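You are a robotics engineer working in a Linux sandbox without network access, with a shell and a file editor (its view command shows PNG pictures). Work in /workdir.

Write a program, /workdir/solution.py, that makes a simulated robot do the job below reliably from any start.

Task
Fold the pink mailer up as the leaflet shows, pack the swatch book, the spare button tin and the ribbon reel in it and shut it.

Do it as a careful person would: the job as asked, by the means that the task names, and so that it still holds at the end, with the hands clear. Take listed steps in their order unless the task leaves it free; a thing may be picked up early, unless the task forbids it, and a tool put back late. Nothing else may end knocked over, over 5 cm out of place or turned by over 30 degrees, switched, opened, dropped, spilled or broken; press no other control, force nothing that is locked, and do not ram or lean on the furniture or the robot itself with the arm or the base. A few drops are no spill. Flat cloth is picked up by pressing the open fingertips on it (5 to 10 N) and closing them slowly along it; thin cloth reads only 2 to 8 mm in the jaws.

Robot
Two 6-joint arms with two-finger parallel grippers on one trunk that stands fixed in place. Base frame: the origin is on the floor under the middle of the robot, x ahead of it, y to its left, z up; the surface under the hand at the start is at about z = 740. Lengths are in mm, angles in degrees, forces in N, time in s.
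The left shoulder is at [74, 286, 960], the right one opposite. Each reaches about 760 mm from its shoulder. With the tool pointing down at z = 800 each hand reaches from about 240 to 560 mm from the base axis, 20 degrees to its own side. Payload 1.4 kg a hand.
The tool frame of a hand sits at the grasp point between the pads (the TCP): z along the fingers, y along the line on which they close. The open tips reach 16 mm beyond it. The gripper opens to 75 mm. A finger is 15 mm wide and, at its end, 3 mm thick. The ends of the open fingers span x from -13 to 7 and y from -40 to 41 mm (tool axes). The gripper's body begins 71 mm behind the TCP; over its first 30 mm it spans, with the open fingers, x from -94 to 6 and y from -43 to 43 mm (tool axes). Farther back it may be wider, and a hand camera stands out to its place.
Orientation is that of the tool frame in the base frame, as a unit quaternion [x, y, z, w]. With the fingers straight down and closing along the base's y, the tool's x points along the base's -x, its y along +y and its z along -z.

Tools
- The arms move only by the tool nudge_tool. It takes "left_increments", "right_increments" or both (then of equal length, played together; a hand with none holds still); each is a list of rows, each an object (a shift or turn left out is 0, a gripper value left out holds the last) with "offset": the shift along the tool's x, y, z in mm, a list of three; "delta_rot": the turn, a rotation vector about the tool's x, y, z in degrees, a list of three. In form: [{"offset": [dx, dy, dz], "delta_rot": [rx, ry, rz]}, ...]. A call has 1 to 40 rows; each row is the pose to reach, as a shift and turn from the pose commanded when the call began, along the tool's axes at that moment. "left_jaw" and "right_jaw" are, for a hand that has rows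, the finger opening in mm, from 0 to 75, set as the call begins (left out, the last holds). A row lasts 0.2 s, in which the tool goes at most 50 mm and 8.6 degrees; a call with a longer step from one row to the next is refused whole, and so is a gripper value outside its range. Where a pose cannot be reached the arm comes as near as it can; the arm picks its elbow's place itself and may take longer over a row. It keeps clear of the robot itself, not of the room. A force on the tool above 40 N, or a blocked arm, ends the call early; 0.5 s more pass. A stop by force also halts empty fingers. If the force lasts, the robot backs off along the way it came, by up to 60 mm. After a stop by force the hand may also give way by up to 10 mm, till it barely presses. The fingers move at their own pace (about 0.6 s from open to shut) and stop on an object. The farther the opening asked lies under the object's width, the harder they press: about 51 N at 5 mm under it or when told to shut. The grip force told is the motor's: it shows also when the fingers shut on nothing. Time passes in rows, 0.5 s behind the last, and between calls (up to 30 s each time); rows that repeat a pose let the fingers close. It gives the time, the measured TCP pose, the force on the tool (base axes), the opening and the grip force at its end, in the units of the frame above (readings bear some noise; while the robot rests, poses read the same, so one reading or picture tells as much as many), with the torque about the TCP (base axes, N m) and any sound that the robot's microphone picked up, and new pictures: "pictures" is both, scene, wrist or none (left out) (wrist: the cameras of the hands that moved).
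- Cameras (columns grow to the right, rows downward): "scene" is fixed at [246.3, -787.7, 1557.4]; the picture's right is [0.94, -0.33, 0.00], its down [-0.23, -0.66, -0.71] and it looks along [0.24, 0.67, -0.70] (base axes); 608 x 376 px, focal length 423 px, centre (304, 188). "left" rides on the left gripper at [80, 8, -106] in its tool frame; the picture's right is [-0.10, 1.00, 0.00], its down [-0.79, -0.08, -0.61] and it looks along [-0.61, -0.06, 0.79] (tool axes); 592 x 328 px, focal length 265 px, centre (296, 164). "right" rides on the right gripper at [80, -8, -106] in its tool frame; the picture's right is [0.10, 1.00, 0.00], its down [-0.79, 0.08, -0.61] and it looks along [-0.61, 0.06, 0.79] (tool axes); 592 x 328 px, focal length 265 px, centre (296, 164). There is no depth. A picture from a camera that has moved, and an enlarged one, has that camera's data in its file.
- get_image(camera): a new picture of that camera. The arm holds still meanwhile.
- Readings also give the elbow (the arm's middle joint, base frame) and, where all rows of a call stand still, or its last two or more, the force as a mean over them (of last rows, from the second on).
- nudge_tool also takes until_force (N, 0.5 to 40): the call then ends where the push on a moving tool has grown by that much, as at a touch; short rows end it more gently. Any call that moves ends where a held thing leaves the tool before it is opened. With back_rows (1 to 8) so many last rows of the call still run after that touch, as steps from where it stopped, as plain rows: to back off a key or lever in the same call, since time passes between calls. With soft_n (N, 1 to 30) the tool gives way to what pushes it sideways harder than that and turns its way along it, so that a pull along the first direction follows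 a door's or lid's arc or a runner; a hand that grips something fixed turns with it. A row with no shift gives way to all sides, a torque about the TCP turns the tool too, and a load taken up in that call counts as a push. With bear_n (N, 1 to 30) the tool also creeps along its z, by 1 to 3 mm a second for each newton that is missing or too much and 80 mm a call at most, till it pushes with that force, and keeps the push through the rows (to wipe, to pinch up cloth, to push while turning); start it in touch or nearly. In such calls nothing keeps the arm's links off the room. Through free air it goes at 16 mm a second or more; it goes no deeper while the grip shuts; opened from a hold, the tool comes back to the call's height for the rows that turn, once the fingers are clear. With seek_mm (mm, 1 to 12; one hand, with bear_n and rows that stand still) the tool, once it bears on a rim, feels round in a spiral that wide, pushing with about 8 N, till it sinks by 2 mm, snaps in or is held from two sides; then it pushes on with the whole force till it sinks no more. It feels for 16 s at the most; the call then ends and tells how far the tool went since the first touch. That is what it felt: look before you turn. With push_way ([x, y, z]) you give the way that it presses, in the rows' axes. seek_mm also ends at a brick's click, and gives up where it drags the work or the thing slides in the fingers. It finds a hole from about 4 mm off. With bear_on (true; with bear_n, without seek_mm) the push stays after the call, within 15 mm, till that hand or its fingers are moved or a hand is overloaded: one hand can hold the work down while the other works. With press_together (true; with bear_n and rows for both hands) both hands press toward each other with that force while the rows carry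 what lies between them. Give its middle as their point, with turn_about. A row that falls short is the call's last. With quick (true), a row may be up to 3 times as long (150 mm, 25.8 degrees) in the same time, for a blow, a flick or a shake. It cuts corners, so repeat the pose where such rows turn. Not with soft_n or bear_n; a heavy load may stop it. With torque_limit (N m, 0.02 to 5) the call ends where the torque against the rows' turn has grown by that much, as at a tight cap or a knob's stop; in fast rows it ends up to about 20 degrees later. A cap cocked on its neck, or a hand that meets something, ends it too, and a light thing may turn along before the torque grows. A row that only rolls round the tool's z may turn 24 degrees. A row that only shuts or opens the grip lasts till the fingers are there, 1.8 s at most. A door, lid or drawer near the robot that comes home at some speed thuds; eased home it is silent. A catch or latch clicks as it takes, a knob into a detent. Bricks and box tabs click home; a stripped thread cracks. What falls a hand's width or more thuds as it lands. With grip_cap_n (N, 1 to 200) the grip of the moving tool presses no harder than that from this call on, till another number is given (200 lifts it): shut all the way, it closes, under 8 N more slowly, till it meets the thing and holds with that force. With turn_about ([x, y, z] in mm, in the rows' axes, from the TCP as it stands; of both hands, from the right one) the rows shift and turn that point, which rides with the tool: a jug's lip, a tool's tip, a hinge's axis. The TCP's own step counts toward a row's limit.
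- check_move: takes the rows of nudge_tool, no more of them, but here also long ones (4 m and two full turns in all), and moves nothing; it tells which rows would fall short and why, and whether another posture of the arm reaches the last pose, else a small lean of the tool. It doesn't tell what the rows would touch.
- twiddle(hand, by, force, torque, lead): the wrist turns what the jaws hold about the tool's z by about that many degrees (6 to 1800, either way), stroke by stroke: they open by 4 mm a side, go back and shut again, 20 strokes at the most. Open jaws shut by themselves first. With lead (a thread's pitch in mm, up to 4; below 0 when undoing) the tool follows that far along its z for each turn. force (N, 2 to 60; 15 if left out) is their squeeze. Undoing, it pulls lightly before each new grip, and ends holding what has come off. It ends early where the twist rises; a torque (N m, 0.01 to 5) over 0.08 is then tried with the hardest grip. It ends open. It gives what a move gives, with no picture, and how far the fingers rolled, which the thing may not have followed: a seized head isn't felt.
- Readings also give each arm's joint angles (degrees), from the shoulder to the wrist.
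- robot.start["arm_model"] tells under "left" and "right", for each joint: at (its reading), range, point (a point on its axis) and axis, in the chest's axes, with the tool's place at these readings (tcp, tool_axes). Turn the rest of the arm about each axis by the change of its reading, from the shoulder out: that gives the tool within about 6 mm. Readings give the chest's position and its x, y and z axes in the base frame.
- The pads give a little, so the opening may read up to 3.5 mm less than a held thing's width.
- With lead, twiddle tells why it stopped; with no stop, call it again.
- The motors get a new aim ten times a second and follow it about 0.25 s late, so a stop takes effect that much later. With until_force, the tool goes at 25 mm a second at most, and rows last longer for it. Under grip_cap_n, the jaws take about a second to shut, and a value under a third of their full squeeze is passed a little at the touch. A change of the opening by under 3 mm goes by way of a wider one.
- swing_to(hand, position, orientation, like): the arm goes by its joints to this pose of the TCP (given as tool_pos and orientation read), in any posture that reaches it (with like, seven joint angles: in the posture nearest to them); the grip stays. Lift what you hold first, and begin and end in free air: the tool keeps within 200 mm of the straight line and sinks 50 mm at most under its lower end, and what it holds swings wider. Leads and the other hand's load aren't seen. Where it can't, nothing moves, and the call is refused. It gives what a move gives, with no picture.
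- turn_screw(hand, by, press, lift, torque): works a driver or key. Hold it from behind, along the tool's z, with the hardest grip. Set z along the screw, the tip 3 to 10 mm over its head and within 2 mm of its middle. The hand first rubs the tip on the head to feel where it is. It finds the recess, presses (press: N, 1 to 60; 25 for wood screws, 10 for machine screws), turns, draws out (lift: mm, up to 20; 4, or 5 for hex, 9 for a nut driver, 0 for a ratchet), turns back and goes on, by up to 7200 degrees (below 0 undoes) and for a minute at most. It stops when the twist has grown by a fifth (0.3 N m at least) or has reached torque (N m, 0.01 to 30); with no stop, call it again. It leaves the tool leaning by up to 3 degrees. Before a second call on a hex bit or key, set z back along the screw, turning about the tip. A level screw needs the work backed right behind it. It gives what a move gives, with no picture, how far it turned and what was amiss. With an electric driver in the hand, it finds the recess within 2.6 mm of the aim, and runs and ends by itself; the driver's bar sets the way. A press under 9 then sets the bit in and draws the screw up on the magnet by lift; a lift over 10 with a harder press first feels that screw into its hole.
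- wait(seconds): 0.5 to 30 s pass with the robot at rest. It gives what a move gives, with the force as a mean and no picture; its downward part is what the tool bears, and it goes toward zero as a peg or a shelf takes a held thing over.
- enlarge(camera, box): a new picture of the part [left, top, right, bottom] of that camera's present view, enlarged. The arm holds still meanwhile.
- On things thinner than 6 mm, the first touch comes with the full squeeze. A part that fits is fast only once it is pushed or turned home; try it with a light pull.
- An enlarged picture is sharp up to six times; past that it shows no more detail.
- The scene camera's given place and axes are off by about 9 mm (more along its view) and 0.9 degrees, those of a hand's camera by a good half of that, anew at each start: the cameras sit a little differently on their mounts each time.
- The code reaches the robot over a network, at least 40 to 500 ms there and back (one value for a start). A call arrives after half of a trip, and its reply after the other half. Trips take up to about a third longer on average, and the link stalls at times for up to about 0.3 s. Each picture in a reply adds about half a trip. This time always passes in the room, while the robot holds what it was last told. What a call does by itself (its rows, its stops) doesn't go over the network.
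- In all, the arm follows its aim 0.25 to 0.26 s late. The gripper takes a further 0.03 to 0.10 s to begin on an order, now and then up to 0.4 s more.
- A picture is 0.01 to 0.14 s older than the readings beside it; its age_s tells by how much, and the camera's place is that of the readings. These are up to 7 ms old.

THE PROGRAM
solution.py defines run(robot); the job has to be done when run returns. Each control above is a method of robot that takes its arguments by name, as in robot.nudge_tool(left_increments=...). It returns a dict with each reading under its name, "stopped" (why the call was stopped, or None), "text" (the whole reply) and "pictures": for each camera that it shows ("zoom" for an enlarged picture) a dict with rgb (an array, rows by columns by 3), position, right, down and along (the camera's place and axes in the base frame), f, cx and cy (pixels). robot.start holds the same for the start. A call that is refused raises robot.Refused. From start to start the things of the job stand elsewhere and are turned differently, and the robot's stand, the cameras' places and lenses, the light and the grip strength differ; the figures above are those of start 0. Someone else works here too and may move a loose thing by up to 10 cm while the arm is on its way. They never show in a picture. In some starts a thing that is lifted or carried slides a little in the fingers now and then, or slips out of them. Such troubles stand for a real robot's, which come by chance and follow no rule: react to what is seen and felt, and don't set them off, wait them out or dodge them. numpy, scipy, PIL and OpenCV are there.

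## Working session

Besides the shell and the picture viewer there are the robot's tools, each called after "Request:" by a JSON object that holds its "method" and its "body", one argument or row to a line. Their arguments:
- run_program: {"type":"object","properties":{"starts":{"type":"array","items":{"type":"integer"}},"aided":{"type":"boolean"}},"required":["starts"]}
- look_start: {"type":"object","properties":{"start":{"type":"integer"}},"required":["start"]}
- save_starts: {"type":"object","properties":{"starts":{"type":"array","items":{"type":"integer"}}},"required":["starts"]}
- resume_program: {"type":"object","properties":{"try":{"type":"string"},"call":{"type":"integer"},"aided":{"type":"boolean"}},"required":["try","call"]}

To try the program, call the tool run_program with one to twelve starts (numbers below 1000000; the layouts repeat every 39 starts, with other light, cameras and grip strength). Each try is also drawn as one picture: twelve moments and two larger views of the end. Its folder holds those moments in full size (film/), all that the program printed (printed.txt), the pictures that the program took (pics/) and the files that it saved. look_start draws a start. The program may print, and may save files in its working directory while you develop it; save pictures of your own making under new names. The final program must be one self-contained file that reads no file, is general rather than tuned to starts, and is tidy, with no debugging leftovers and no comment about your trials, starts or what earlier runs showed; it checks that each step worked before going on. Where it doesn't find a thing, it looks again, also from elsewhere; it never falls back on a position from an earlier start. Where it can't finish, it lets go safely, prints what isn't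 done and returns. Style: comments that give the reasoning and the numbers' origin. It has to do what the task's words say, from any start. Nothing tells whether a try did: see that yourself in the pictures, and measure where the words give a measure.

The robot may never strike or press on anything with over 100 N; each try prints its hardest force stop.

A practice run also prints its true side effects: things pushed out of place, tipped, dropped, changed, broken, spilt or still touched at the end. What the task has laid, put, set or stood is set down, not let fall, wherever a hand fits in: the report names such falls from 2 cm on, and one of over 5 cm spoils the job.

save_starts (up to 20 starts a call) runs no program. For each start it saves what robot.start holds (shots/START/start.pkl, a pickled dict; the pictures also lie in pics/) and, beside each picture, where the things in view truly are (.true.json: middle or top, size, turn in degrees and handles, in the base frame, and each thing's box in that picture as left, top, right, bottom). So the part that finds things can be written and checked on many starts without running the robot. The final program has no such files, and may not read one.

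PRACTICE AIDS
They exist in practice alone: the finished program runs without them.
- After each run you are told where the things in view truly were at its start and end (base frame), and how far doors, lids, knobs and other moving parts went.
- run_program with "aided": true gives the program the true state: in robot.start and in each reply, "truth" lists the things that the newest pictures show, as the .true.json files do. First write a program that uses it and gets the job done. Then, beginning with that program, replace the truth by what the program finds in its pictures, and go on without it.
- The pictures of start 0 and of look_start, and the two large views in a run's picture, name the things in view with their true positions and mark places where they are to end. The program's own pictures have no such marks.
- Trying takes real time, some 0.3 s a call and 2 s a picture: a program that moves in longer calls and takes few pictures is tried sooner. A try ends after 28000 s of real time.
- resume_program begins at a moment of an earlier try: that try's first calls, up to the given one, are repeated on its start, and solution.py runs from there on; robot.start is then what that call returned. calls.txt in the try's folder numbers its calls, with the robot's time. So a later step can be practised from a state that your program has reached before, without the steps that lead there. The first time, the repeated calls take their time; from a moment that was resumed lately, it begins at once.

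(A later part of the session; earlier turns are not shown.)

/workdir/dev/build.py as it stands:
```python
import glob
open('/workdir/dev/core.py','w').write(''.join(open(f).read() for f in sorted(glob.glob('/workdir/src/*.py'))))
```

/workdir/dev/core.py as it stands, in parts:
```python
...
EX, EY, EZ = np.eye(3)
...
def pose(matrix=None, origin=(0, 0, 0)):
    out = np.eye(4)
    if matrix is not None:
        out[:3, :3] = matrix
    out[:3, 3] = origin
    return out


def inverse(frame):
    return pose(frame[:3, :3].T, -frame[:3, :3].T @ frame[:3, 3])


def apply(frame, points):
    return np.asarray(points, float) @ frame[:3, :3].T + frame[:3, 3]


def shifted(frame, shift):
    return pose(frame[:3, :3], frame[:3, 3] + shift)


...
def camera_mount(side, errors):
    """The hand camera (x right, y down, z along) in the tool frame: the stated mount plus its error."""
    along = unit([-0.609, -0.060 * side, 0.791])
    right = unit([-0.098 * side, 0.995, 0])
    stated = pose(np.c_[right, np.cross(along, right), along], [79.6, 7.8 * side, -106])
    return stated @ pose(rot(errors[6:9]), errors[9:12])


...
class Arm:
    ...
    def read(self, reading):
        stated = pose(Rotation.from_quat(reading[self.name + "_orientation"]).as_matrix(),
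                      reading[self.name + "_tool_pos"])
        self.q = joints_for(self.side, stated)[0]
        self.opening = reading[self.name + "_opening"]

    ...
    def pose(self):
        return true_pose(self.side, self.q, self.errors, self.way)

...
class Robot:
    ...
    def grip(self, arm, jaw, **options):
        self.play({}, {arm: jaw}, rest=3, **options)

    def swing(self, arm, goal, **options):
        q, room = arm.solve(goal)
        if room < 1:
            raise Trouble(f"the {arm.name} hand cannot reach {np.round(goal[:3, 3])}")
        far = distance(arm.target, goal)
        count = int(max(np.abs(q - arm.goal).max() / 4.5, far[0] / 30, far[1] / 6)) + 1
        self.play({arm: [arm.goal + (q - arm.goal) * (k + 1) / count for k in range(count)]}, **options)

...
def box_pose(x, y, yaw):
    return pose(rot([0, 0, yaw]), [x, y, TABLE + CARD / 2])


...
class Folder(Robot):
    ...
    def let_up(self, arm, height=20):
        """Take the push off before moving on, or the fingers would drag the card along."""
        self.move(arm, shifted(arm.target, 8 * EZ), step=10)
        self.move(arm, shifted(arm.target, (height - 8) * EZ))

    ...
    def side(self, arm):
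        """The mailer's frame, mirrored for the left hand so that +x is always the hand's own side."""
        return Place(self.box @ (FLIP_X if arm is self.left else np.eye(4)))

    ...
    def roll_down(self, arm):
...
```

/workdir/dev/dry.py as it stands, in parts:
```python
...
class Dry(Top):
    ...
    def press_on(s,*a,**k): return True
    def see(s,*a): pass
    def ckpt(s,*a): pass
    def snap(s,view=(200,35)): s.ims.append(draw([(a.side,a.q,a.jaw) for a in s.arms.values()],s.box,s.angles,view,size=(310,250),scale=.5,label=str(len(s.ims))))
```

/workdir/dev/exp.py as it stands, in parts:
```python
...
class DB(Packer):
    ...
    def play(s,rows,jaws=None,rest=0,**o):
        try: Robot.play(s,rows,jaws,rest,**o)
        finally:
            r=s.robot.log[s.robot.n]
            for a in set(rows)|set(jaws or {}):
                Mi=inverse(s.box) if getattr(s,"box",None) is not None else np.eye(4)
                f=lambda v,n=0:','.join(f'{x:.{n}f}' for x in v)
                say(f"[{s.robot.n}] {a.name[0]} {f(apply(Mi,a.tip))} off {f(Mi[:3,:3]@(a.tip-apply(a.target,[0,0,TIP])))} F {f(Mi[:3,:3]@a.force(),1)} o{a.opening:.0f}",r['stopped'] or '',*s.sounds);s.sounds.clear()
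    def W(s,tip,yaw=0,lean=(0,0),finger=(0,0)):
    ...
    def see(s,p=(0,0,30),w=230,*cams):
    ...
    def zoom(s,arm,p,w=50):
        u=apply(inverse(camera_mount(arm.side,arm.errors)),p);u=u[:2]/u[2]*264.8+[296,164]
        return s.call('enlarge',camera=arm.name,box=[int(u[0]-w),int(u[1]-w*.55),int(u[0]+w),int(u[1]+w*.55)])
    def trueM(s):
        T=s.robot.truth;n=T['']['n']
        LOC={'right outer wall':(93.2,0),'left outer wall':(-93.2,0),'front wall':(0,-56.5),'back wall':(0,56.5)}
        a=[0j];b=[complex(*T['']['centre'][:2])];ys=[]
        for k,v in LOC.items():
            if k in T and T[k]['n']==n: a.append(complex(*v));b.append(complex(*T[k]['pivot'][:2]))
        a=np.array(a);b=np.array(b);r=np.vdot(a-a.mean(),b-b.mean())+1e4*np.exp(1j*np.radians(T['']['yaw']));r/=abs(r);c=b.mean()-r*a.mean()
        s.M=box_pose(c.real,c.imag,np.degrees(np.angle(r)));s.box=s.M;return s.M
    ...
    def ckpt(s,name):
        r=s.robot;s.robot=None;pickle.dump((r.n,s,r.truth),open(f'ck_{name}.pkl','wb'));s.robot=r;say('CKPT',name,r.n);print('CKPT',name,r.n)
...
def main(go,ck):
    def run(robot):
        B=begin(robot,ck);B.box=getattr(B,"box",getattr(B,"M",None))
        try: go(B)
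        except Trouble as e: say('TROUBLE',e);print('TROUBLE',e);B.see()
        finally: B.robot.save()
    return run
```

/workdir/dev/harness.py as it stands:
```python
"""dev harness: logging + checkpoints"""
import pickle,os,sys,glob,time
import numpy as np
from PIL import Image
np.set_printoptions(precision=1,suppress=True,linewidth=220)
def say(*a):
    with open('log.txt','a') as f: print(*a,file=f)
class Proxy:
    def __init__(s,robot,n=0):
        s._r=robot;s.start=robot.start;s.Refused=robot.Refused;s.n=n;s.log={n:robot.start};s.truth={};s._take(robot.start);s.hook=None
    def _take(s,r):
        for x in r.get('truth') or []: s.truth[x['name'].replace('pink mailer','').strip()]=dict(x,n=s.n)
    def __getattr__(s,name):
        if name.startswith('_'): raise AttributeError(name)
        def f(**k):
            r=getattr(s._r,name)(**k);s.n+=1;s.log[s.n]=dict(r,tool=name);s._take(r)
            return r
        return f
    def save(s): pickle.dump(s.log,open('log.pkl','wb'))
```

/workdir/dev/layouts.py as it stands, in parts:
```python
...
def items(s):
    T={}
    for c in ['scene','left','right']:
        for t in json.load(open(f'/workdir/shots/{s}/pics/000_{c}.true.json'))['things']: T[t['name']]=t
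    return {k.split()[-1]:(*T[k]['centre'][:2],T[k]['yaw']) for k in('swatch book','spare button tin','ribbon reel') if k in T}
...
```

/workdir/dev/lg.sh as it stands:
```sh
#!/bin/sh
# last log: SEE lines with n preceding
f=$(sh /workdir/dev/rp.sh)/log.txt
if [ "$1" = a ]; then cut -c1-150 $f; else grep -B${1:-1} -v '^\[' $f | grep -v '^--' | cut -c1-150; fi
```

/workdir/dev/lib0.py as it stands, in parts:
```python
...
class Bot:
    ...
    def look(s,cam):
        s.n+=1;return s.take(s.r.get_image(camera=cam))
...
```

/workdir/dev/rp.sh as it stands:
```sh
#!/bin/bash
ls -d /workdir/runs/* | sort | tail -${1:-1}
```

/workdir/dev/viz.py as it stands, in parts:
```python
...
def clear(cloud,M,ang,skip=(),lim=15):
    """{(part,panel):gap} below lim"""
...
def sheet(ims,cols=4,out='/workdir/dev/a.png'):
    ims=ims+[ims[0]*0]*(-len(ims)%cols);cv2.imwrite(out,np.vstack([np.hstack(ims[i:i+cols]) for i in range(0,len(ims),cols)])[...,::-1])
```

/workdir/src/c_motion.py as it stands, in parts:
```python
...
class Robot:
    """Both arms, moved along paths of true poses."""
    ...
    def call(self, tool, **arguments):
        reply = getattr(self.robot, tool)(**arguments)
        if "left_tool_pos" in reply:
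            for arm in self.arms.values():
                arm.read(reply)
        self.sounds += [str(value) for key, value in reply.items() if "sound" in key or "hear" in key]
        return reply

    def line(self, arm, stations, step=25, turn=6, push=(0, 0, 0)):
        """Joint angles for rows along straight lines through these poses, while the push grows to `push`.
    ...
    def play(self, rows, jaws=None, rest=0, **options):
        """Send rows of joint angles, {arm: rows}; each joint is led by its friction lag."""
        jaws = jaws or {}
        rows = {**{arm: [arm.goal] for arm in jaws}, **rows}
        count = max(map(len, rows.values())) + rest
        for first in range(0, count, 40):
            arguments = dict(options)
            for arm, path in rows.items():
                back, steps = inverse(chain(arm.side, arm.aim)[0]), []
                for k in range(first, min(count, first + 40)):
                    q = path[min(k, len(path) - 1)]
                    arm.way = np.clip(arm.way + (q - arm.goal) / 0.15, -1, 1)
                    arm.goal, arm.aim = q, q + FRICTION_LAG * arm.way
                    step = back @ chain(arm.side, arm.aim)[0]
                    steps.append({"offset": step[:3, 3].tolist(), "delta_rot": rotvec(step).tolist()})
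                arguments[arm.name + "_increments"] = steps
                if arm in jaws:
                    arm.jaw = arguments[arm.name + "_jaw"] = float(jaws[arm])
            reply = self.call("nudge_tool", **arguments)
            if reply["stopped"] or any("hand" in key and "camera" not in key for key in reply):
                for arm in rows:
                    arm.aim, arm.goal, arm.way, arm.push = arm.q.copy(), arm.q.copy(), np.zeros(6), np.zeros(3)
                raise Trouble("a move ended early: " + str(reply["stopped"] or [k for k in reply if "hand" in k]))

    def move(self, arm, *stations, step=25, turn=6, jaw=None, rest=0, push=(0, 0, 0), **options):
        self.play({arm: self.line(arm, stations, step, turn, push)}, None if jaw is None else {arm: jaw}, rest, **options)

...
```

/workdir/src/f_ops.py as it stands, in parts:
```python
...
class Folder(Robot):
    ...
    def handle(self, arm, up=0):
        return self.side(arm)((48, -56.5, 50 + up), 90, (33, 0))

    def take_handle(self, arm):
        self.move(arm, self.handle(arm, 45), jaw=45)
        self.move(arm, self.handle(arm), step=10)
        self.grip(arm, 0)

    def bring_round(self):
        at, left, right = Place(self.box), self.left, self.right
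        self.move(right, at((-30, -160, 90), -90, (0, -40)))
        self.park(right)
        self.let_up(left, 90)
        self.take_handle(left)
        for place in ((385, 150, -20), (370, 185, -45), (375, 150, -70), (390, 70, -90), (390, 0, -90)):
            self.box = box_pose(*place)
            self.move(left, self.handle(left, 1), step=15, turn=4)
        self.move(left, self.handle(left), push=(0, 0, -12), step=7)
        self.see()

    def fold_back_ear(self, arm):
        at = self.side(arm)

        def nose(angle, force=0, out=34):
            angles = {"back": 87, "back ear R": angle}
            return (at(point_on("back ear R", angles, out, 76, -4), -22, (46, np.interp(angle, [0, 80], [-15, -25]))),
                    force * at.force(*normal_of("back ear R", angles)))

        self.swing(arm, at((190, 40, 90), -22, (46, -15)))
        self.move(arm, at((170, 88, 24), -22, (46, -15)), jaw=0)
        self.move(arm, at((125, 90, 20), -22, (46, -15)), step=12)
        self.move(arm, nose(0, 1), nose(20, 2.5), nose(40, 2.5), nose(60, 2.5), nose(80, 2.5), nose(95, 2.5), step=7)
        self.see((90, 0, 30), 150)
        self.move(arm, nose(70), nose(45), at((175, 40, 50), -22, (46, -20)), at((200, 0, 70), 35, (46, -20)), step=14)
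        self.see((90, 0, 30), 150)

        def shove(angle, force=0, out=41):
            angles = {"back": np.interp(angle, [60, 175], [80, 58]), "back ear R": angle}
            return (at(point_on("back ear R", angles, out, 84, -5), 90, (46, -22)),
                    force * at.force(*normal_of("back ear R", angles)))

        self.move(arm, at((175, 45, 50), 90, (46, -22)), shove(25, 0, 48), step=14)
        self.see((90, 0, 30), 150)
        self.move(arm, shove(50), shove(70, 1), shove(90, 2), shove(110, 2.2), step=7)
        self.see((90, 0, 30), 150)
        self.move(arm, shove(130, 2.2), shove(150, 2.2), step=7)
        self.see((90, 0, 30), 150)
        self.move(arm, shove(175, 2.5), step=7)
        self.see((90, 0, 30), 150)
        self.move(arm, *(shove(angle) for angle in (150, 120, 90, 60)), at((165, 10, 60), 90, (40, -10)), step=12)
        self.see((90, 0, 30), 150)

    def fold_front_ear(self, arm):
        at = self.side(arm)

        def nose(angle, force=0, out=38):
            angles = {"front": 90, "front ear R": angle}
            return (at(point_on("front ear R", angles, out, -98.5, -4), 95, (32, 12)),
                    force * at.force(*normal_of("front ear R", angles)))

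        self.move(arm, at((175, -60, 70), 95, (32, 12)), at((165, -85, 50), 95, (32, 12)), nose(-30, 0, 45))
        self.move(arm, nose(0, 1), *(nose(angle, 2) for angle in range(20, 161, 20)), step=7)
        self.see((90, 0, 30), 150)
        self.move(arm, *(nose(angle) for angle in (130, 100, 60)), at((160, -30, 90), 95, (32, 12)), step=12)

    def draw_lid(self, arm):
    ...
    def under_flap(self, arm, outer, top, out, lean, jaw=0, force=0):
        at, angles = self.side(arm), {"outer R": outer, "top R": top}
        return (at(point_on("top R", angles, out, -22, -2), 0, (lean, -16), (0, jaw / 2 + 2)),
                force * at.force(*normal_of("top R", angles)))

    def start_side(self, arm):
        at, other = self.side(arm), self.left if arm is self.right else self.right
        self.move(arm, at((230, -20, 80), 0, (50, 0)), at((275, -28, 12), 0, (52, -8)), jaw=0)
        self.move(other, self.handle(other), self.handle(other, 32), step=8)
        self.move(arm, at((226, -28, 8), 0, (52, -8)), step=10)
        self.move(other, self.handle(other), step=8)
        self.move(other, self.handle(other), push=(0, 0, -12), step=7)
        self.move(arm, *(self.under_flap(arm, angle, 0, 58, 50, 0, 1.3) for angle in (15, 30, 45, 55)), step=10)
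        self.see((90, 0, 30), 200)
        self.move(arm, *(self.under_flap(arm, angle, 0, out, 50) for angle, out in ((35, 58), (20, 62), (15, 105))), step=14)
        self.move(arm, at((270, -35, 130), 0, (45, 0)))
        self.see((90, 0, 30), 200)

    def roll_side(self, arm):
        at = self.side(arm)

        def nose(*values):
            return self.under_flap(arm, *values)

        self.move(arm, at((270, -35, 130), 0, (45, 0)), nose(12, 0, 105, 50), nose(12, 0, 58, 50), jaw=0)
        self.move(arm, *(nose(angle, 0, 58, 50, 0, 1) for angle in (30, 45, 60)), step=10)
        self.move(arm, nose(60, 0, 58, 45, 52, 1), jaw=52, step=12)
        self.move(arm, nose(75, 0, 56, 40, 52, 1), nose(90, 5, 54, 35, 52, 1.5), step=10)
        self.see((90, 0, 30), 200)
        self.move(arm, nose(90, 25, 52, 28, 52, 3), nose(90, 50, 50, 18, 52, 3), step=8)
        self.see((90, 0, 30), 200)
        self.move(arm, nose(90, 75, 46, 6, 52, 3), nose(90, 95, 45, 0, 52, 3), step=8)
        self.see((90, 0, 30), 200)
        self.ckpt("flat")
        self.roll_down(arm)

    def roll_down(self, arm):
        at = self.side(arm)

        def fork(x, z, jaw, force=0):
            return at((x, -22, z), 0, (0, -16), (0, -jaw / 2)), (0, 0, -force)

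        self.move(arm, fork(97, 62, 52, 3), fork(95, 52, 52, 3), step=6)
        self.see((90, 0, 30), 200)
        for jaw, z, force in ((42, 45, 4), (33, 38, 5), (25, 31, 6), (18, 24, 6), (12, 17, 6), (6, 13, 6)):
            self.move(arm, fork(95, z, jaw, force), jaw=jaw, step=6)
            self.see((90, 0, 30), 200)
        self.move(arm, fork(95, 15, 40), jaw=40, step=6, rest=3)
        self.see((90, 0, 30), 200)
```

```bash
cd /workdir; python3 - <<'E'
p='src/c_motion.py';s=open(p).read()
s=s.replace('''            if reply["stopped"] or any("hand" in key and "camera" not in key for key in reply):
''','''            if reply["stopped"] or any("hand" in key and "camera" not in key for key in reply):
                if "held thing left" in str(reply["stopped"]):
                    for arm in rows:
                        arm.aim, arm.goal, arm.way, arm.push = arm.q.copy(), arm.q.copy(), np.zeros(6), np.zeros(3)
                    return False
''')
s=s.replace('''[k for k in reply if "hand" in k]))
''','''[k for k in reply if "hand" in k]))
        return True
''')
s=s.replace("        self.play({arm: self.line(arm, stations, step, turn, push)}","        return self.play({arm: self.line(arm, stations, step, turn, push)}")
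open(p,'w').write(s)
p='dev/exp.py';s=open(p).read()
s=s.replace("try: Robot.play(s,rows,jaws,rest,**o)","try: return Robot.play(s,rows,jaws,rest,**o)")
s=s.replace("    def trueM(s):","""    def peek(s,arm,p,w=60):
        s.zoom(arm,apply(inverse(arm.pose),apply(s.box,p)),w)
    def trueM(s):""")
open(p,'w').write(s)
E
python3 dev/build.py; cat > solution.py <<'E'
import sys
sys.path.insert(0,'/workdir/dev')
from exp import *
def go(B):
    R=B.right;L=B.left;B.see();B.trueM();B.roll_down(R);at=B.side(R)
    S=lambda:B.see((90,0,30),200)
    B.move(R,at((75,-22,100),0,(0,-16)));S();B.ckpt('rolled')
    B.move(R,at((60,-10,95),-70,(-5,-25)),jaw=75);B.call('get_image',camera='right');B.peek(R,(86,25,2),40)
    B.move(R,at((90,-10,95),-70,(0,-22)),jaw=0)
    for f in (4,10,18):
        B.move(R,at((90,-10,76),-70,(0,-22)),push=(0,0,-f),step=5);S()
    B.let_up(R);S()
    B.move(R,at((60,-10,95),-70,(-5,-25)),jaw=75);B.call('get_image',camera='right');B.peek(R,(86,25,2),40)
run=main(go,(52,'flat'))
E
```

```text
(no output)
```

Request:
{"method": "resume_program", "body": {
  "try": "052_start16",
  "call": 227,
  "aided": true
}}

```text
start 16: the program ran to its end; ended at 511 s after 35 calls; force stops 0; side effects: mailer front is still touched; mailer right roll is still touched; picture: runs/053_start16/film.png
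truly, at the start (base frame, mm): pink mailer middle [399.0, 109.0, 741.0], turned -14.0 degrees; swatch book middle [300.0, 452.0, 748.0], turned 52.0 degrees; pink mailer inside top [400.0, 113.0, 743.0], turned -14.0 degrees; spare button tin middle [408.0, -145.0, 748.0], turned -2.0 degrees; ribbon reel middle [335.0, -71.0, 748.0], turned -163.0 degrees; pink mailer left front ear middle [264.0, 49.0, 741.0], turned to -0.0 degrees (shut 90.0, open 0.0); pink mailer front wall middle [376.0, 19.0, 741.0], turned to 0.0 degrees (shut 90.0, open 0.0); pink mailer left back ear middle [309.0, 226.0, 741.0], turned to 0.0 degrees (shut 90.0, open 0.0); pink mailer left lid wing middle [338.0, 314.0, 741.0], turned to 0.0 degrees (shut 90.0, open 0.0); pink mailer left outer wall middle [273.0, 141.0, 741.0], turned to -0.0 degrees (shut 90.0, open 0.0); pink mailer left wall top middle [234.0, 151.0, 741.0], turned to 0.0 degrees (shut 90.0, open 0.0); pink mailer back wall middle [421.0, 200.0, 741.0], turned to -0.0 degrees (shut 90.0, open 0.0); pink mailer left inner wall middle [196.0, 161.0, 741.0], turned to 0.0 degrees (shut 90.0, open 0.0); pink mailer lid middle [444.0, 288.0, 741.0], turned to -0.0 degrees (shut 90.0, open 0.0); pink mailer right front ear middle [488.0, -8.0, 741.0], turned to -0.0 degrees (shut 90.0, open 0.0); pink mailer tuck flap middle [465.0, 373.0, 741.0], turned to -0.0 degrees (shut 90.0, open 0.0)
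truly, at the end (base frame, mm): pink mailer middle [377.0, 9.0, 742.0], turned -90.0 degrees; swatch book middle [261.0, 500.0, 748.0], turned 60.0 degrees; pink mailer inside top [381.0, 9.0, 743.0], turned -90.0 degrees; spare button tin middle [287.0, -399.0, 748.0], turned 44.0 degrees; ribbon reel middle [359.0, -421.0, 748.0], turned -163.0 degrees; pink mailer right wall top middle [377.0, -81.0, 816.0], turned to 68.8 degrees (shut 90.0, open 0.0); pink mailer front wall middle [320.0, 9.0, 778.0], turned to 89.7 degrees (shut 90.0, open 0.0); pink mailer left front ear middle [315.0, 123.0, 777.0], turned to -10.4 degrees (shut 90.0, open 0.0); pink mailer right front ear middle [346.0, -81.0, 777.0], turned to 90.1 degrees (shut 90.0, open 0.0); pink mailer right inner wall middle [377.0, -76.0, 781.0], turned to 108.3 degrees (shut 90.0, open 0.0); pink mailer right outer wall middle [377.0, -84.0, 778.0], turned to 90.3 degrees (shut 90.0, open 0.0); pink mailer right back ear middle [413.0, -81.0, 779.0], turned to 90.2 degrees (shut 90.0, open 0.0); pink mailer right lid wing middle [448.0, -100.0, 868.0], turned to 1.4 degrees (shut 90.0, open 0.0); pink mailer left outer wall middle [376.0, 139.0, 742.0], turned to 0.4 degrees (shut 90.0, open 0.0); pink mailer lid middle [448.0, 9.0, 869.0], turned to 1.0 degrees (shut 90.0, open 0.0); pink mailer back wall middle [438.0, 9.0, 778.0], turned to 82.9 degrees (shut 90.0, open 0.0)
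truly, parts that move: pink mailer left front ear turns from 90 (shut) to 0 (open) degrees: -0 at the start, -10.5 to -0 on the way, -10.4 at the end; pink mailer front wall turns from 90 (shut) to 0 (open) degrees: 0 at the start, 0 to 90 on the way, 89.7 at the end; pink mailer left back ear turns from 90 (shut) to 0 (open) degrees: 0 at the start, -7.8 to 0 on the way, -7.8 at the end; pink mailer left lid wing turns from 90 (shut) to 0 (open) degrees: 0 at the start, 0 to 0 on the way, -0 at the end; pink mailer left outer wall turns from 90 (shut) to 0 (open) degrees: -0 at the start, -0 to 0.5 on the way, 0.4 at the end; pink mailer left wall top turns from 90 (shut) to 0 (open) degrees: 0 at the start, 0 to 0 on the way, 0 at the end; pink mailer back wall turns from 90 (shut) to 0 (open) degrees: -0 at the start, -0 to 85 on the way, 82.9 at the end; pink mailer left inner wall turns from 90 (shut) to 0 (open) degrees: 0 at the start, 0 to 0 on the way, 0 at the end
CKPT rolled 246
```

```bash
cd /workdir; sh dev/lg.sh 1 | tail -22; python3 dev/show.py -c 2 l 247-249 259-262
```

```text
   SEE 234: box 376 8 742 -90.0 0 back=85 Rtop=93 Rinner=60
[235] r 82,-29,25 off -1,-6,-6 F 1.1,-0.2,-2.1 o25 
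   SEE 236: box 376 8 741 -90.0 0 Rtop=95 Rinner=68
[237] r 83,-29,25 off -3,-7,1 F 0.1,1.7,-7.8 o20 
   SEE 238: box 376 8 741 -90.0 0 back=84 RfrontE=92 Rwing=1 Rtop=80 Rinner=87
[239] r 88,-28,24 off 0,0,0 F 0.0,0.0,0.0 o14 stopped in row 2 (right hand): the held thing left the tool; the commanded pose is now the measured one
   SEE 240: box 376 8 742 -90.0 0 RfrontE=90 Rtop=70 Rinner=109
[241] r 90,-29,21 off -3,-7,9 F -1.4,3.0,-13.7 o8 
   SEE 242: box 376 9 742 -90.0 0 Rinner=110
[243] r 78,-23,14 off 3,-1,-1 F -0.3,0.2,0.1 o40 
   SEE 244: box 376 8 741 -90.0 0 Rtop=69 Rinner=109
[245] r 78,-22,96 off 3,0,-4 F 0.2,-0.6,2.1 o40 
   SEE 246: box 376 8 741 -90.0 0
CKPT rolled 246
[251] r 95,-19,76 off 5,-9,0 F -2.4,3.3,-8.9 o0 
   SEE 252: box 376 8 742 -90.0 0
[253] r 95,-20,75 off 2,-6,2 F -2.0,2.9,-14.3 o0 
   SEE 254: box 376 8 742 -90.0 0
[255] r 98,-25,69 off -11,10,8 F -0.8,1.6,-19.5 o0 
   SEE 256: box 376 8 742 -90.0 0 Rtop=70
[258] r 109,-37,78 off 0,-2,-3 F 0.8,-0.6,2.0 o0 
   SEE 259: box 376 8 741 -90.0 0
['248 right', '249 zoom', '259 zoom', '261 right', '262 zoom']
```

View /workdir/dev/a.png

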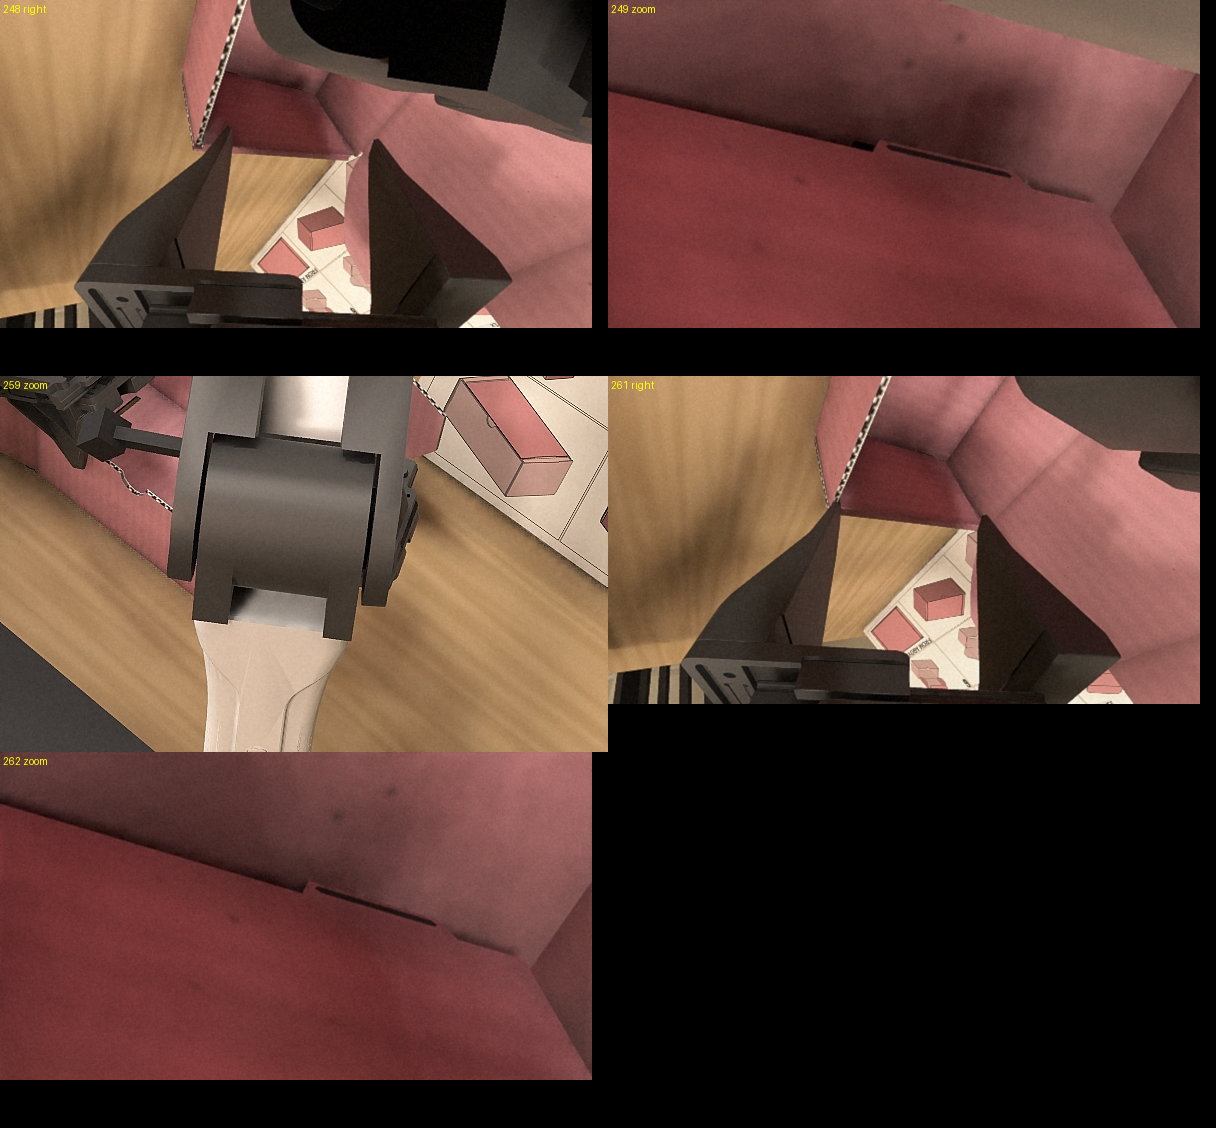

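```bash
cd /workdir; cat > solution.py <<'E'
import sys
sys.path.insert(0,'/workdir/dev')
from exp import *
def go(B):
    R=B.right;L=B.left;B.see();B.trueM();at=B.side(R);out=[]
    for p,tip in (((88,20,1.4),(110,35,40)),((243,-25,1.4),(243,-10,25)),((243,25,1.4),(243,35,25))):
        B.swing(R,at((tip[0]+20,tip[1]-30,110),0,(10,20)))
        B.move(R,at(tip,0,(15 if p[0]<100 else 0,0 if p[0]<100 else 25)) if p[0]>100 else at((150,-20,60),-90,(25,0)),jaw=75)
        r=B.zoom(R,apply(inverse(R.pose),apply(B.box,p)),60);out.append((r['pictures']['zoom']['rgb'],inverse(B.box)@R.pose@camera_mount(R.side,R.errors),{k:r['pictures']['zoom'][k] for k in('f','cx','cy')},p))
    pickle.dump(out,open('slots.pkl','wb'))
run=main(go,(45,'C'))
E
```

```text
(no output)
```

Request:
{"method": "resume_program", "body": {
  "try": "045_start16",
  "call": 173,
  "aided": true
}}

```text
start 16: the program ran to its end; ended at 384 s after 10 calls; force stops 0; side effects: mailer front is still touched; mailer leaflet is still touched; picture: runs/054_start16/film.png
truly, at the start (base frame, mm): pink mailer middle [399.0, 109.0, 741.0], turned -14.0 degrees; swatch book middle [300.0, 452.0, 748.0], turned 52.0 degrees; pink mailer inside top [400.0, 113.0, 743.0], turned -14.0 degrees; spare button tin middle [408.0, -145.0, 748.0], turned -2.0 degrees; ribbon reel middle [335.0, -71.0, 748.0], turned -163.0 degrees; pink mailer left front ear middle [264.0, 49.0, 741.0], turned to -0.0 degrees (shut 90.0, open 0.0); pink mailer front wall middle [376.0, 19.0, 741.0], turned to 0.0 degrees (shut 90.0, open 0.0); pink mailer left back ear middle [309.0, 226.0, 741.0], turned to 0.0 degrees (shut 90.0, open 0.0); pink mailer left lid wing middle [338.0, 314.0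, 741.0], turned to 0.0 degrees (shut 90.0, open 0.0); pink mailer left outer wall middle [273.0, 141.0, 741.0], turned to -0.0 degrees (shut 90.0, open 0.0); pink mailer left wall top middle [234.0, 151.0, 741.0], turned to 0.0 degrees (shut 90.0, open 0.0); pink mailer back wall middle [421.0, 200.0, 741.0], turned to -0.0 degrees (shut 90.0, open 0.0); pink mailer left inner wall middle [196.0, 161.0, 741.0], turned to 0.0 degrees (shut 90.0, open 0.0); pink mailer lid middle [444.0, 288.0, 741.0], turned to -0.0 degrees (shut 90.0, open 0.0); pink mailer right front ear middle [488.0, -8.0, 741.0], turned to -0.0 degrees (shut 90.0, open 0.0); pink mailer tuck flap middle [465.0, 373.0, 741.0], turned to -0.0 degrees (shut 90.0, open 0.0)
truly, at the end (base frame, mm): pink mailer middle [392.0, 4.0, 742.0], turned -89.0 degrees; swatch book middle [261.0, 500.0, 748.0], turned 60.0 degrees; pink mailer inside top [396.0, 4.0, 743.0], turned -89.0 degrees; spare button tin middle [287.0, -399.0, 748.0], turned 44.0 degrees; ribbon reel middle [359.0, -421.0, 748.0], turned -163.0 degrees; pink mailer front wall middle [335.0, 3.0, 778.0], turned to 89.6 degrees (shut 90.0, open 0.0); pink mailer right inner wall middle [395.0, -205.0, 742.0], turned to -0.0 degrees (shut 90.0, open 0.0); pink mailer left front ear middle [329.0, 118.0, 777.0], turned to -10.6 degrees (shut 90.0, open 0.0); pink mailer right wall top middle [394.0, -166.0, 742.0], turned to -0.0 degrees (shut 90.0, open 0.0); pink mailer left outer wall middle [391.0, 134.0, 742.0], turned to 0.1 degrees (shut 90.0, open 0.0); pink mailer right outer wall middle [394.0, -126.0, 742.0], turned to 0.3 degrees (shut 90.0, open 0.0); pink mailer right back ear middle [469.0, -110.0, 771.0], turned to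 -7.9 degrees (shut 90.0, open 0.0); pink mailer back wall middle [465.0, 5.0, 774.0], turned to 63.5 degrees (shut 90.0, open 0.0); pink mailer right front ear middle [332.0, -112.0, 777.0], turned to -10.6 degrees (shut 90.0, open 0.0); pink mailer left back ear middle [466.0, 119.0, 771.0], turned to -7.9 degrees (shut 90.0, open 0.0); pink mailer left wall top middle [390.0, 174.0, 742.0], turned to -0.0 degrees (shut 90.0, open 0.0)
truly, parts that move: pink mailer left front ear turns from 90 (shut) to 0 (open) degrees: -0 at the start, -10.6 to -0 on the way, -10.6 at the end; pink mailer front wall turns from 90 (shut) to 0 (open) degrees: 0 at the start, 0 to 89.6 on the way, 89.6 at the end; pink mailer left back ear turns from 90 (shut) to 0 (open) degrees: 0 at the start, -7.9 to 0 on the way, -7.9 at the end; pink mailer left lid wing turns from 90 (shut) to 0 (open) degrees: 0 at the start, 0 to 0 on the way, -0 at the end; pink mailer left outer wall turns from 90 (shut) to 0 (open) degrees: -0 at the start, -0 to 0.1 on the way, 0.1 at the end; pink mailer left wall top turns from 90 (shut) to 0 (open) degrees: 0 at the start, 0 to 0 on the way, -0 at the end; pink mailer back wall turns from 90 (shut) to 0 (open) degrees: -0 at the start, -0 to 68.9 on the way, 63.5 at the end; pink mailer left inner wall turns from 90 (shut) to 0 (open) degrees: 0 at the start, 0 to 0 on the way, -0 at the end
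```

```bash
cd /workdir; cat > dev/t2.py <<'E'
from viz import *
import pickle,glob
o=pickle.load(open(sorted(glob.glob('/workdir/runs/*/slots.pkl'))[-1],'rb'));ims=[]
for rgb,C,k,p in o:
    S=10;X,Y=np.meshgrid(p[0]+(np.arange(400)-200)/S,p[1]-(np.arange(560)-280)/S);P=apply(inverse(C),np.dstack([X,Y,0*X+1.4]))
    im=cv2.remap(rgb,(k['f']*P[...,0]/P[...,2]+k['cx']-.5).astype('f4'),(k['f']*P[...,1]/P[...,2]+k['cy']-.5).astype('f4'),cv2.INTER_CUBIC)
    for x in range(int(p[0])-20,int(p[0])+20):
        if x%5==0: u=int((x-p[0])*S+200);cv2.line(im,(u,0),(u,10),(0,0,255));cv2.putText(im,str(x),(u-8,22),0,.35,(0,0,255))
    for y in range(int(p[1])-28,int(p[1])+28):
        if y%5==0: v=int(280-(y-p[1])*S);cv2.line(im,(0,v),(10,v),(0,0,255));cv2.putText(im,str(y),(12,v+4),0,.35,(0,0,255))
    ims.append(im);print(C[:3,3].round())
sheet(ims,3)
E
cd dev; python3 t2.py
```

```text
[132. -32. 198.]
[255. -29. 167.]
[254.  17. 171.]
```

View /workdir/dev/a.png

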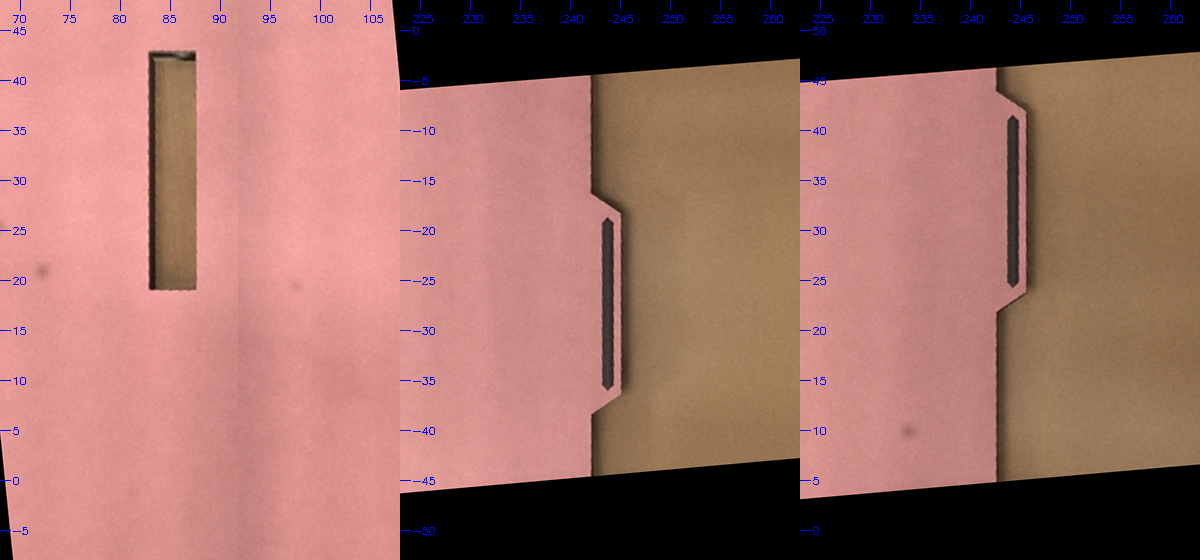

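```bash
cd /workdir
cat > solution.py <<'E'
import sys
sys.path.insert(0,'/workdir/dev')
from exp import *
def go(B):
    R=B.right;L=B.left;B.see();B.trueM();at=B.side(R)
    def S():
        B.see((90,0,30),200);T=B.robot.truth;say('      ',[T[k]['now'] for k in('right outer wall','right wall top','right inner wall')])
    def fork(z,force=0): return at((90,-22,z),0,(0,-16)),(0,0,-force)
    B.move(R,fork(100),jaw=30);B.move(R,fork(45),step=10)
    B.move(R,fork(45),jaw=12,rest=2);S()
    B.move(R,fork(43),jaw=8.8,rest=2);S()
    for z,f in ((38,3),(30,6),(22,9),(16,12)):
        B.move(R,fork(z,f),step=4);S()
    B.move(R,fork(R.tip[2]-741+2),step=4);B.grip(R,30);S()
    B.move(R,fork(100));B.ckpt('rolled')
    B.move(R,at((60,-10,95),-70,(-5,-25)),jaw=75);B.peek(R,(86,28,2),40)
run=main(go,(53,'rolled'))
E
```

```text
(no output)
```

Request:
{"method": "resume_program", "body": {
  "try": "053_start16",
  "call": 246,
  "aided": true
}}

```text
start 16: the program ran to its end; ended at 519 s after 21 calls; force stops 0; side effects: mailer front is still touched; picture: runs/055_start16/film.png
truly, at the start (base frame, mm): pink mailer middle [399.0, 109.0, 741.0], turned -14.0 degrees; swatch book middle [300.0, 452.0, 748.0], turned 52.0 degrees; pink mailer inside top [400.0, 113.0, 743.0], turned -14.0 degrees; spare button tin middle [408.0, -145.0, 748.0], turned -2.0 degrees; ribbon reel middle [335.0, -71.0, 748.0], turned -163.0 degrees; pink mailer left front ear middle [264.0, 49.0, 741.0], turned to -0.0 degrees (shut 90.0, open 0.0); pink mailer front wall middle [376.0, 19.0, 741.0], turned to 0.0 degrees (shut 90.0, open 0.0); pink mailer left back ear middle [309.0, 226.0, 741.0], turned to 0.0 degrees (shut 90.0, open 0.0); pink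 mailer left lid wing middle [338.0, 314.0, 741.0], turned to 0.0 degrees (shut 90.0, open 0.0); pink mailer left outer wall middle [273.0, 141.0, 741.0], turned to -0.0 degrees (shut 90.0, open 0.0); pink mailer left wall top middle [234.0, 151.0, 741.0], turned to 0.0 degrees (shut 90.0, open 0.0); pink mailer back wall middle [421.0, 200.0, 741.0], turned to -0.0 degrees (shut 90.0, open 0.0); pink mailer left inner wall middle [196.0, 161.0, 741.0], turned to 0.0 degrees (shut 90.0, open 0.0); pink mailer lid middle [444.0, 288.0, 741.0], turned to -0.0 degrees (shut 90.0, open 0.0); pink mailer right front ear middle [488.0, -8.0, 741.0], turned to -0.0 degrees (shut 90.0, open 0.0); pink mailer tuck flap middle [465.0, 373.0, 741.0], turned to -0.0 degrees (shut 90.0, open 0.0)
truly, at the end (base frame, mm): pink mailer middle [376.0, 6.0, 742.0], turned -90.0 degrees; swatch book middle [261.0, 500.0, 748.0], turned 60.0 degrees; pink mailer inside top [380.0, 6.0, 743.0], turned -90.0 degrees; spare button tin middle [287.0, -399.0, 748.0], turned 44.0 degrees; ribbon reel middle [359.0, -421.0, 748.0], turned -163.0 degrees; pink mailer right wall top middle [376.0, -84.0, 815.0], turned to 80.8 degrees (shut 90.0, open 0.0); pink mailer front wall middle [320.0, 7.0, 778.0], turned to 89.4 degrees (shut 90.0, open 0.0); pink mailer left front ear middle [316.0, 121.0, 777.0], turned to -10.4 degrees (shut 90.0, open 0.0); pink mailer right inner wall middle [376.0, -80.0, 780.0], turned to 98.6 degrees (shut 90.0, open 0.0); pink mailer right front ear middle [344.0, -84.0, 777.0], turned to 89.5 degrees (shut 90.0, open 0.0); pink mailer right outer wall middle [376.0, -87.0, 778.0], turned to 89.7 degrees (shut 90.0, open 0.0); pink mailer right back ear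 middle [412.0, -84.0, 779.0], turned to 89.5 degrees (shut 90.0, open 0.0); pink mailer right lid wing middle [446.0, -103.0, 868.0], turned to 1.4 degrees (shut 90.0, open 0.0); pink mailer lid middle [447.0, 6.0, 869.0], turned to 1.0 degrees (shut 90.0, open 0.0); pink mailer left outer wall middle [377.0, 136.0, 742.0], turned to 0.4 degrees (shut 90.0, open 0.0); pink mailer back wall middle [437.0, 6.0, 778.0], turned to 83.2 degrees (shut 90.0, open 0.0)
truly, parts that move: pink mailer left front ear turns from 90 (shut) to 0 (open) degrees: -0 at the start, -10.4 to -0 on the way, -10.4 at the end; pink mailer front wall turns from 90 (shut) to 0 (open) degrees: 0 at the start, 0 to 90 on the way, 89.4 at the end; pink mailer left back ear turns from 90 (shut) to 0 (open) degrees: 0 at the start, -7.8 to 0 on the way, -7.8 at the end; pink mailer left lid wing turns from 90 (shut) to 0 (open) degrees: 0 at the start, 0 to 0 on the way, 0 at the end; pink mailer left outer wall turns from 90 (shut) to 0 (open) degrees: -0 at the start, -0 to 0.5 on the way, 0.4 at the end; pink mailer left wall top turns from 90 (shut) to 0 (open) degrees: 0 at the start, 0 to 0 on the way, -0 at the end; pink mailer back wall turns from 90 (shut) to 0 (open) degrees: -0 at the start, -0 to 85 on the way, 83.2 at the end; pink mailer left inner wall turns from 90 (shut) to 0 (open) degrees: 0 at the start, 0 to 0 on the way, 0 at the end
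CKPT rolled 265
```

```bash
cd /workdir; sh dev/lg.sh a
```

```text
   SEE 247: box 376 8 741 -90.0 0
[248] r 90,-23,97 off -0,-1,-3 F -0.0,-0.2,1.3 o30 
[249] r 91,-24,44 off 1,-2,-1 F -0.1,0.1,0.5 o30 
[250] r 90,-23,44 off -0,-1,-1 F 0.4,-0.2,1.2 o12 
   SEE 251: box 376 8 742 -90.0 0 back=83
       [89.9, 69.4, 109.1]
[252] r 89,-23,43 off 0,0,0 F 0.0,0.0,0.0 o11 stopped in row 3 (right hand): the held thing left the tool; the commanded pose is now the measured one
   SEE 253: box 376 8 742 -90.0 0 Rinner=111
       [90.0, 69.4, 110.7]
[254] r 91,-25,36 off 1,-3,-2 F 0.3,0.0,-1.7 o9 
   SEE 255: box 377 7 742 -90.0 0 front=89 Rtop=78 Rinner=101
       [89.7, 78.4, 100.9]
[256] r 90,-28,31 off 0,0,0 F 0.0,0.0,0.0 o9 stopped in row 3 (right hand): the held thing left the tool; the commanded pose is now the measured one
   SEE 257: box 377 7 742 -90.0 0 Rtop=79
       [89.8, 79.4, 100.9]
[258] r 91,-28,20 off -1,-4,-1 F 0.3,0.0,-7.9 o9  click, click
   SEE 259: box 377 7 742 -90.0 0 Rtop=81 Rinner=100
       [89.7, 80.7, 99.6]
[260] r 91,-30,9 off -3,-3,-6 F 1.2,-0.7,-7.1 o9 
   SEE 261: box 377 7 742 -90.0 0 Rinner=99
       [89.7, 80.9, 99.4]
[262] r 92,-27,11 off 2,-5,-0 F -0.2,0.8,-1.0 o9 
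[263] r 90,-25,11 off -1,-3,0 F 0.1,0.4,-0.6 o30 
   SEE 264: box 376 6 742 -90.0 0
       [89.7, 80.8, 98.6]
[265] r 90,-24,99 off -0,-2,-1 F 0.3,-0.0,0.3 o30 
CKPT rolled 265
[266] r 62,-10,94 off 2,-0,-1 F 0.1,-0.2,0.6 o75 
```

```bash
cd /workdir
python3 - <<'E'
p='src/f_ops.py';s=open(p).read()
a=s.index("    def roll_down")
s=s[:a]+'''    def roll_down(self, arm):
        at = self.side(arm)

        def fork(x, z, jaw, force=0):
            return at((x, -22, z), 0, (0, -18), (0, -jaw / 2)), (0, 0, -force)

        self.move(arm, fork(97, 62, 52, 3), fork(95, 54, 52, 3), step=6)
        for jaw, z, force in ((42, 48, 3), (33, 43, 3), (24, 40, 3), (15, 38, 3)):
            self.move(arm, fork(95, z, jaw, force), jaw=jaw, step=6)
            self.see((90, 0, 30), 200)
        self.sounds.clear()
        for jaw in (8.8, 8.3, 9.4, 8.0):
            self.move(arm, fork(95, 40, jaw), jaw=jaw, rest=2)
            for z, force in ((34, 3), (26, 6), (20, 9)):
                self.move(arm, fork(95, z, jaw, force), step=4)
                if self.clicks() >= 2:
                    break
            self.see((90, 0, 30), 200)
            self.move(arm, shifted(arm.pose, 2 * EZ), step=6)
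            self.grip(arm, 24 if self.clicks() >= 2 else 13)
            if self.clicks() >= 2:
                break
            self.move(arm, fork(97, 42, 13), step=8)
        self.move(arm, fork(102, 105, 24))
        self.see((90, 0, 30), 200)

    def clicks(self):
        return " ".join(self.sounds).count("click")

    def press_handle(self, arm):
        self.move(arm, arm.anchor, push=(0, 0, -12), step=7)

    def swap_hold(self, arm):
        other = self.left if arm is self.right else self.right
        self.move(arm, self.side(arm)((110, -70, 130), 90, (33, 0)))
        self.take_handle(arm)
        self.move(other, other.anchor, step=7)
        self.grip(other, 45)
        self.move(other, self.handle(other, 45), self.side(other)((130, -70, 130), 70, (35, 0)))
        self.press_handle(arm)
        self.look()

    def fold_sides(self):
        left, right = self.left, self.right
        self.fold_back_ear(right)
        self.fold_front_ear(right)
        self.swap_hold(right)
        self.ckpt("swap1")
        self.fold_back_ear(left)
        self.fold_front_ear(left)
        self.start_side(left)
        self.look()
        self.draw_lid(left)
        self.roll_side(left)
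        self.swap_hold(left)
        self.ckpt("swap2")
        self.start_side(right)
        self.look()
        self.roll_side(right)
        self.ckpt("tray")
'''
s=s.replace("""        self.grip(arm, 0)

    def bring_round""","""        self.grip(arm, 0)
        arm.anchor = self.handle(arm)

    def bring_round""")
s=s.replace("(390, 70, -90), (390, 0, -90))","(380, 70, -90), (378, 0, -90))")
s=s.replace("""        self.move(left, self.handle(left), push=(0, 0, -12), step=7)
        self.see()""","""        left.anchor = self.handle(left)
        self.press_handle(left)
        self.look()""")
s=s.replace("""self.move(other, self.handle(other), self.handle(other, 32), step=8)""","""self.move(other, other.anchor, shifted(other.anchor, 32 * EZ), step=8)""")
s=s.replace("""        self.move(other, self.handle(other), step=8)
        self.move(other, self.handle(other), push=(0, 0, -12), step=7)
""","""        self.move(other, other.anchor, step=8)
        self.press_handle(other)
""")
s=s.replace("(lean, -16), (0, jaw","(lean, -18), (0, jaw").replace('        self.ckpt("flat")\n','')
import re
a=s.index("    def fold_back_ear");b=s.index("    def fold_front_ear")
t=s[a:b].replace("        self.see((90, 0, 30), 150)\n","")
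t=t.replace("""        self.move(arm, shove(50), shove(70, 1), shove(90, 2), shove(110, 2.2), step=7)
        self.move(arm, shove(130, 2.2), shove(150, 2.2), step=7)
        self.move(arm, shove(175, 2.5), step=7)
""","""        self.move(arm, shove(50), shove(70, 1), *(shove(angle, 2.2) for angle in (90, 110, 130, 150)), shove(175, 2.5), step=7)
        self.see((90, 0, 30), 150)
""")
s=s[:a]+t+s[b:]
open(p,'w').write(s)
p='dev/exp.py';s=open(p).read()
s=s.replace("r['stopped'] or '',*s.sounds);s.sounds.clear()","(r['stopped'] or '')[:60],*[v for k,v in r.items() if 'sound' in k])")
s=s.replace("    def trueM(s):","    def look(s): s.see();s.trueM()\n    def trueM(s):")
open(p,'w').write(s)
p='dev/dry.py';s=open(p).read()
s=s.replace("    def see(s,*a): pass","    def see(s,*a): pass\n    def look(s,*a): pass\n    def clicks(s): return 2")
open(p,'w').write(s)
E
python3 dev/build.py; cd dev; cat > t1.py <<'E'
from dry import *
D=Dry(box_pose(378,0,-90),{'back':85,'front':88,'back ear R':90,'front ear R':90});D.take_handle(D.left);R=D.right
D.fold_sides()
E
python3 t1.py; cat > ../solution.py <<'E'
import sys
sys.path.insert(0,'/workdir/dev')
from exp import *
def go(B):
    R=B.right;L=B.left;B.trueM();B.let_up(L,10);B.grip(L,45);B.move(L,B.handle(L),step=10);B.grip(L,0);B.box=box_pose(378,0,-90);B.move(L,B.handle(L,1),step=10);L.anchor=B.handle(L);B.press_handle(L);B.look()
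    B.fold_sides()
run=main(go,(45,'C'))
E
```

```text
(no output)
```

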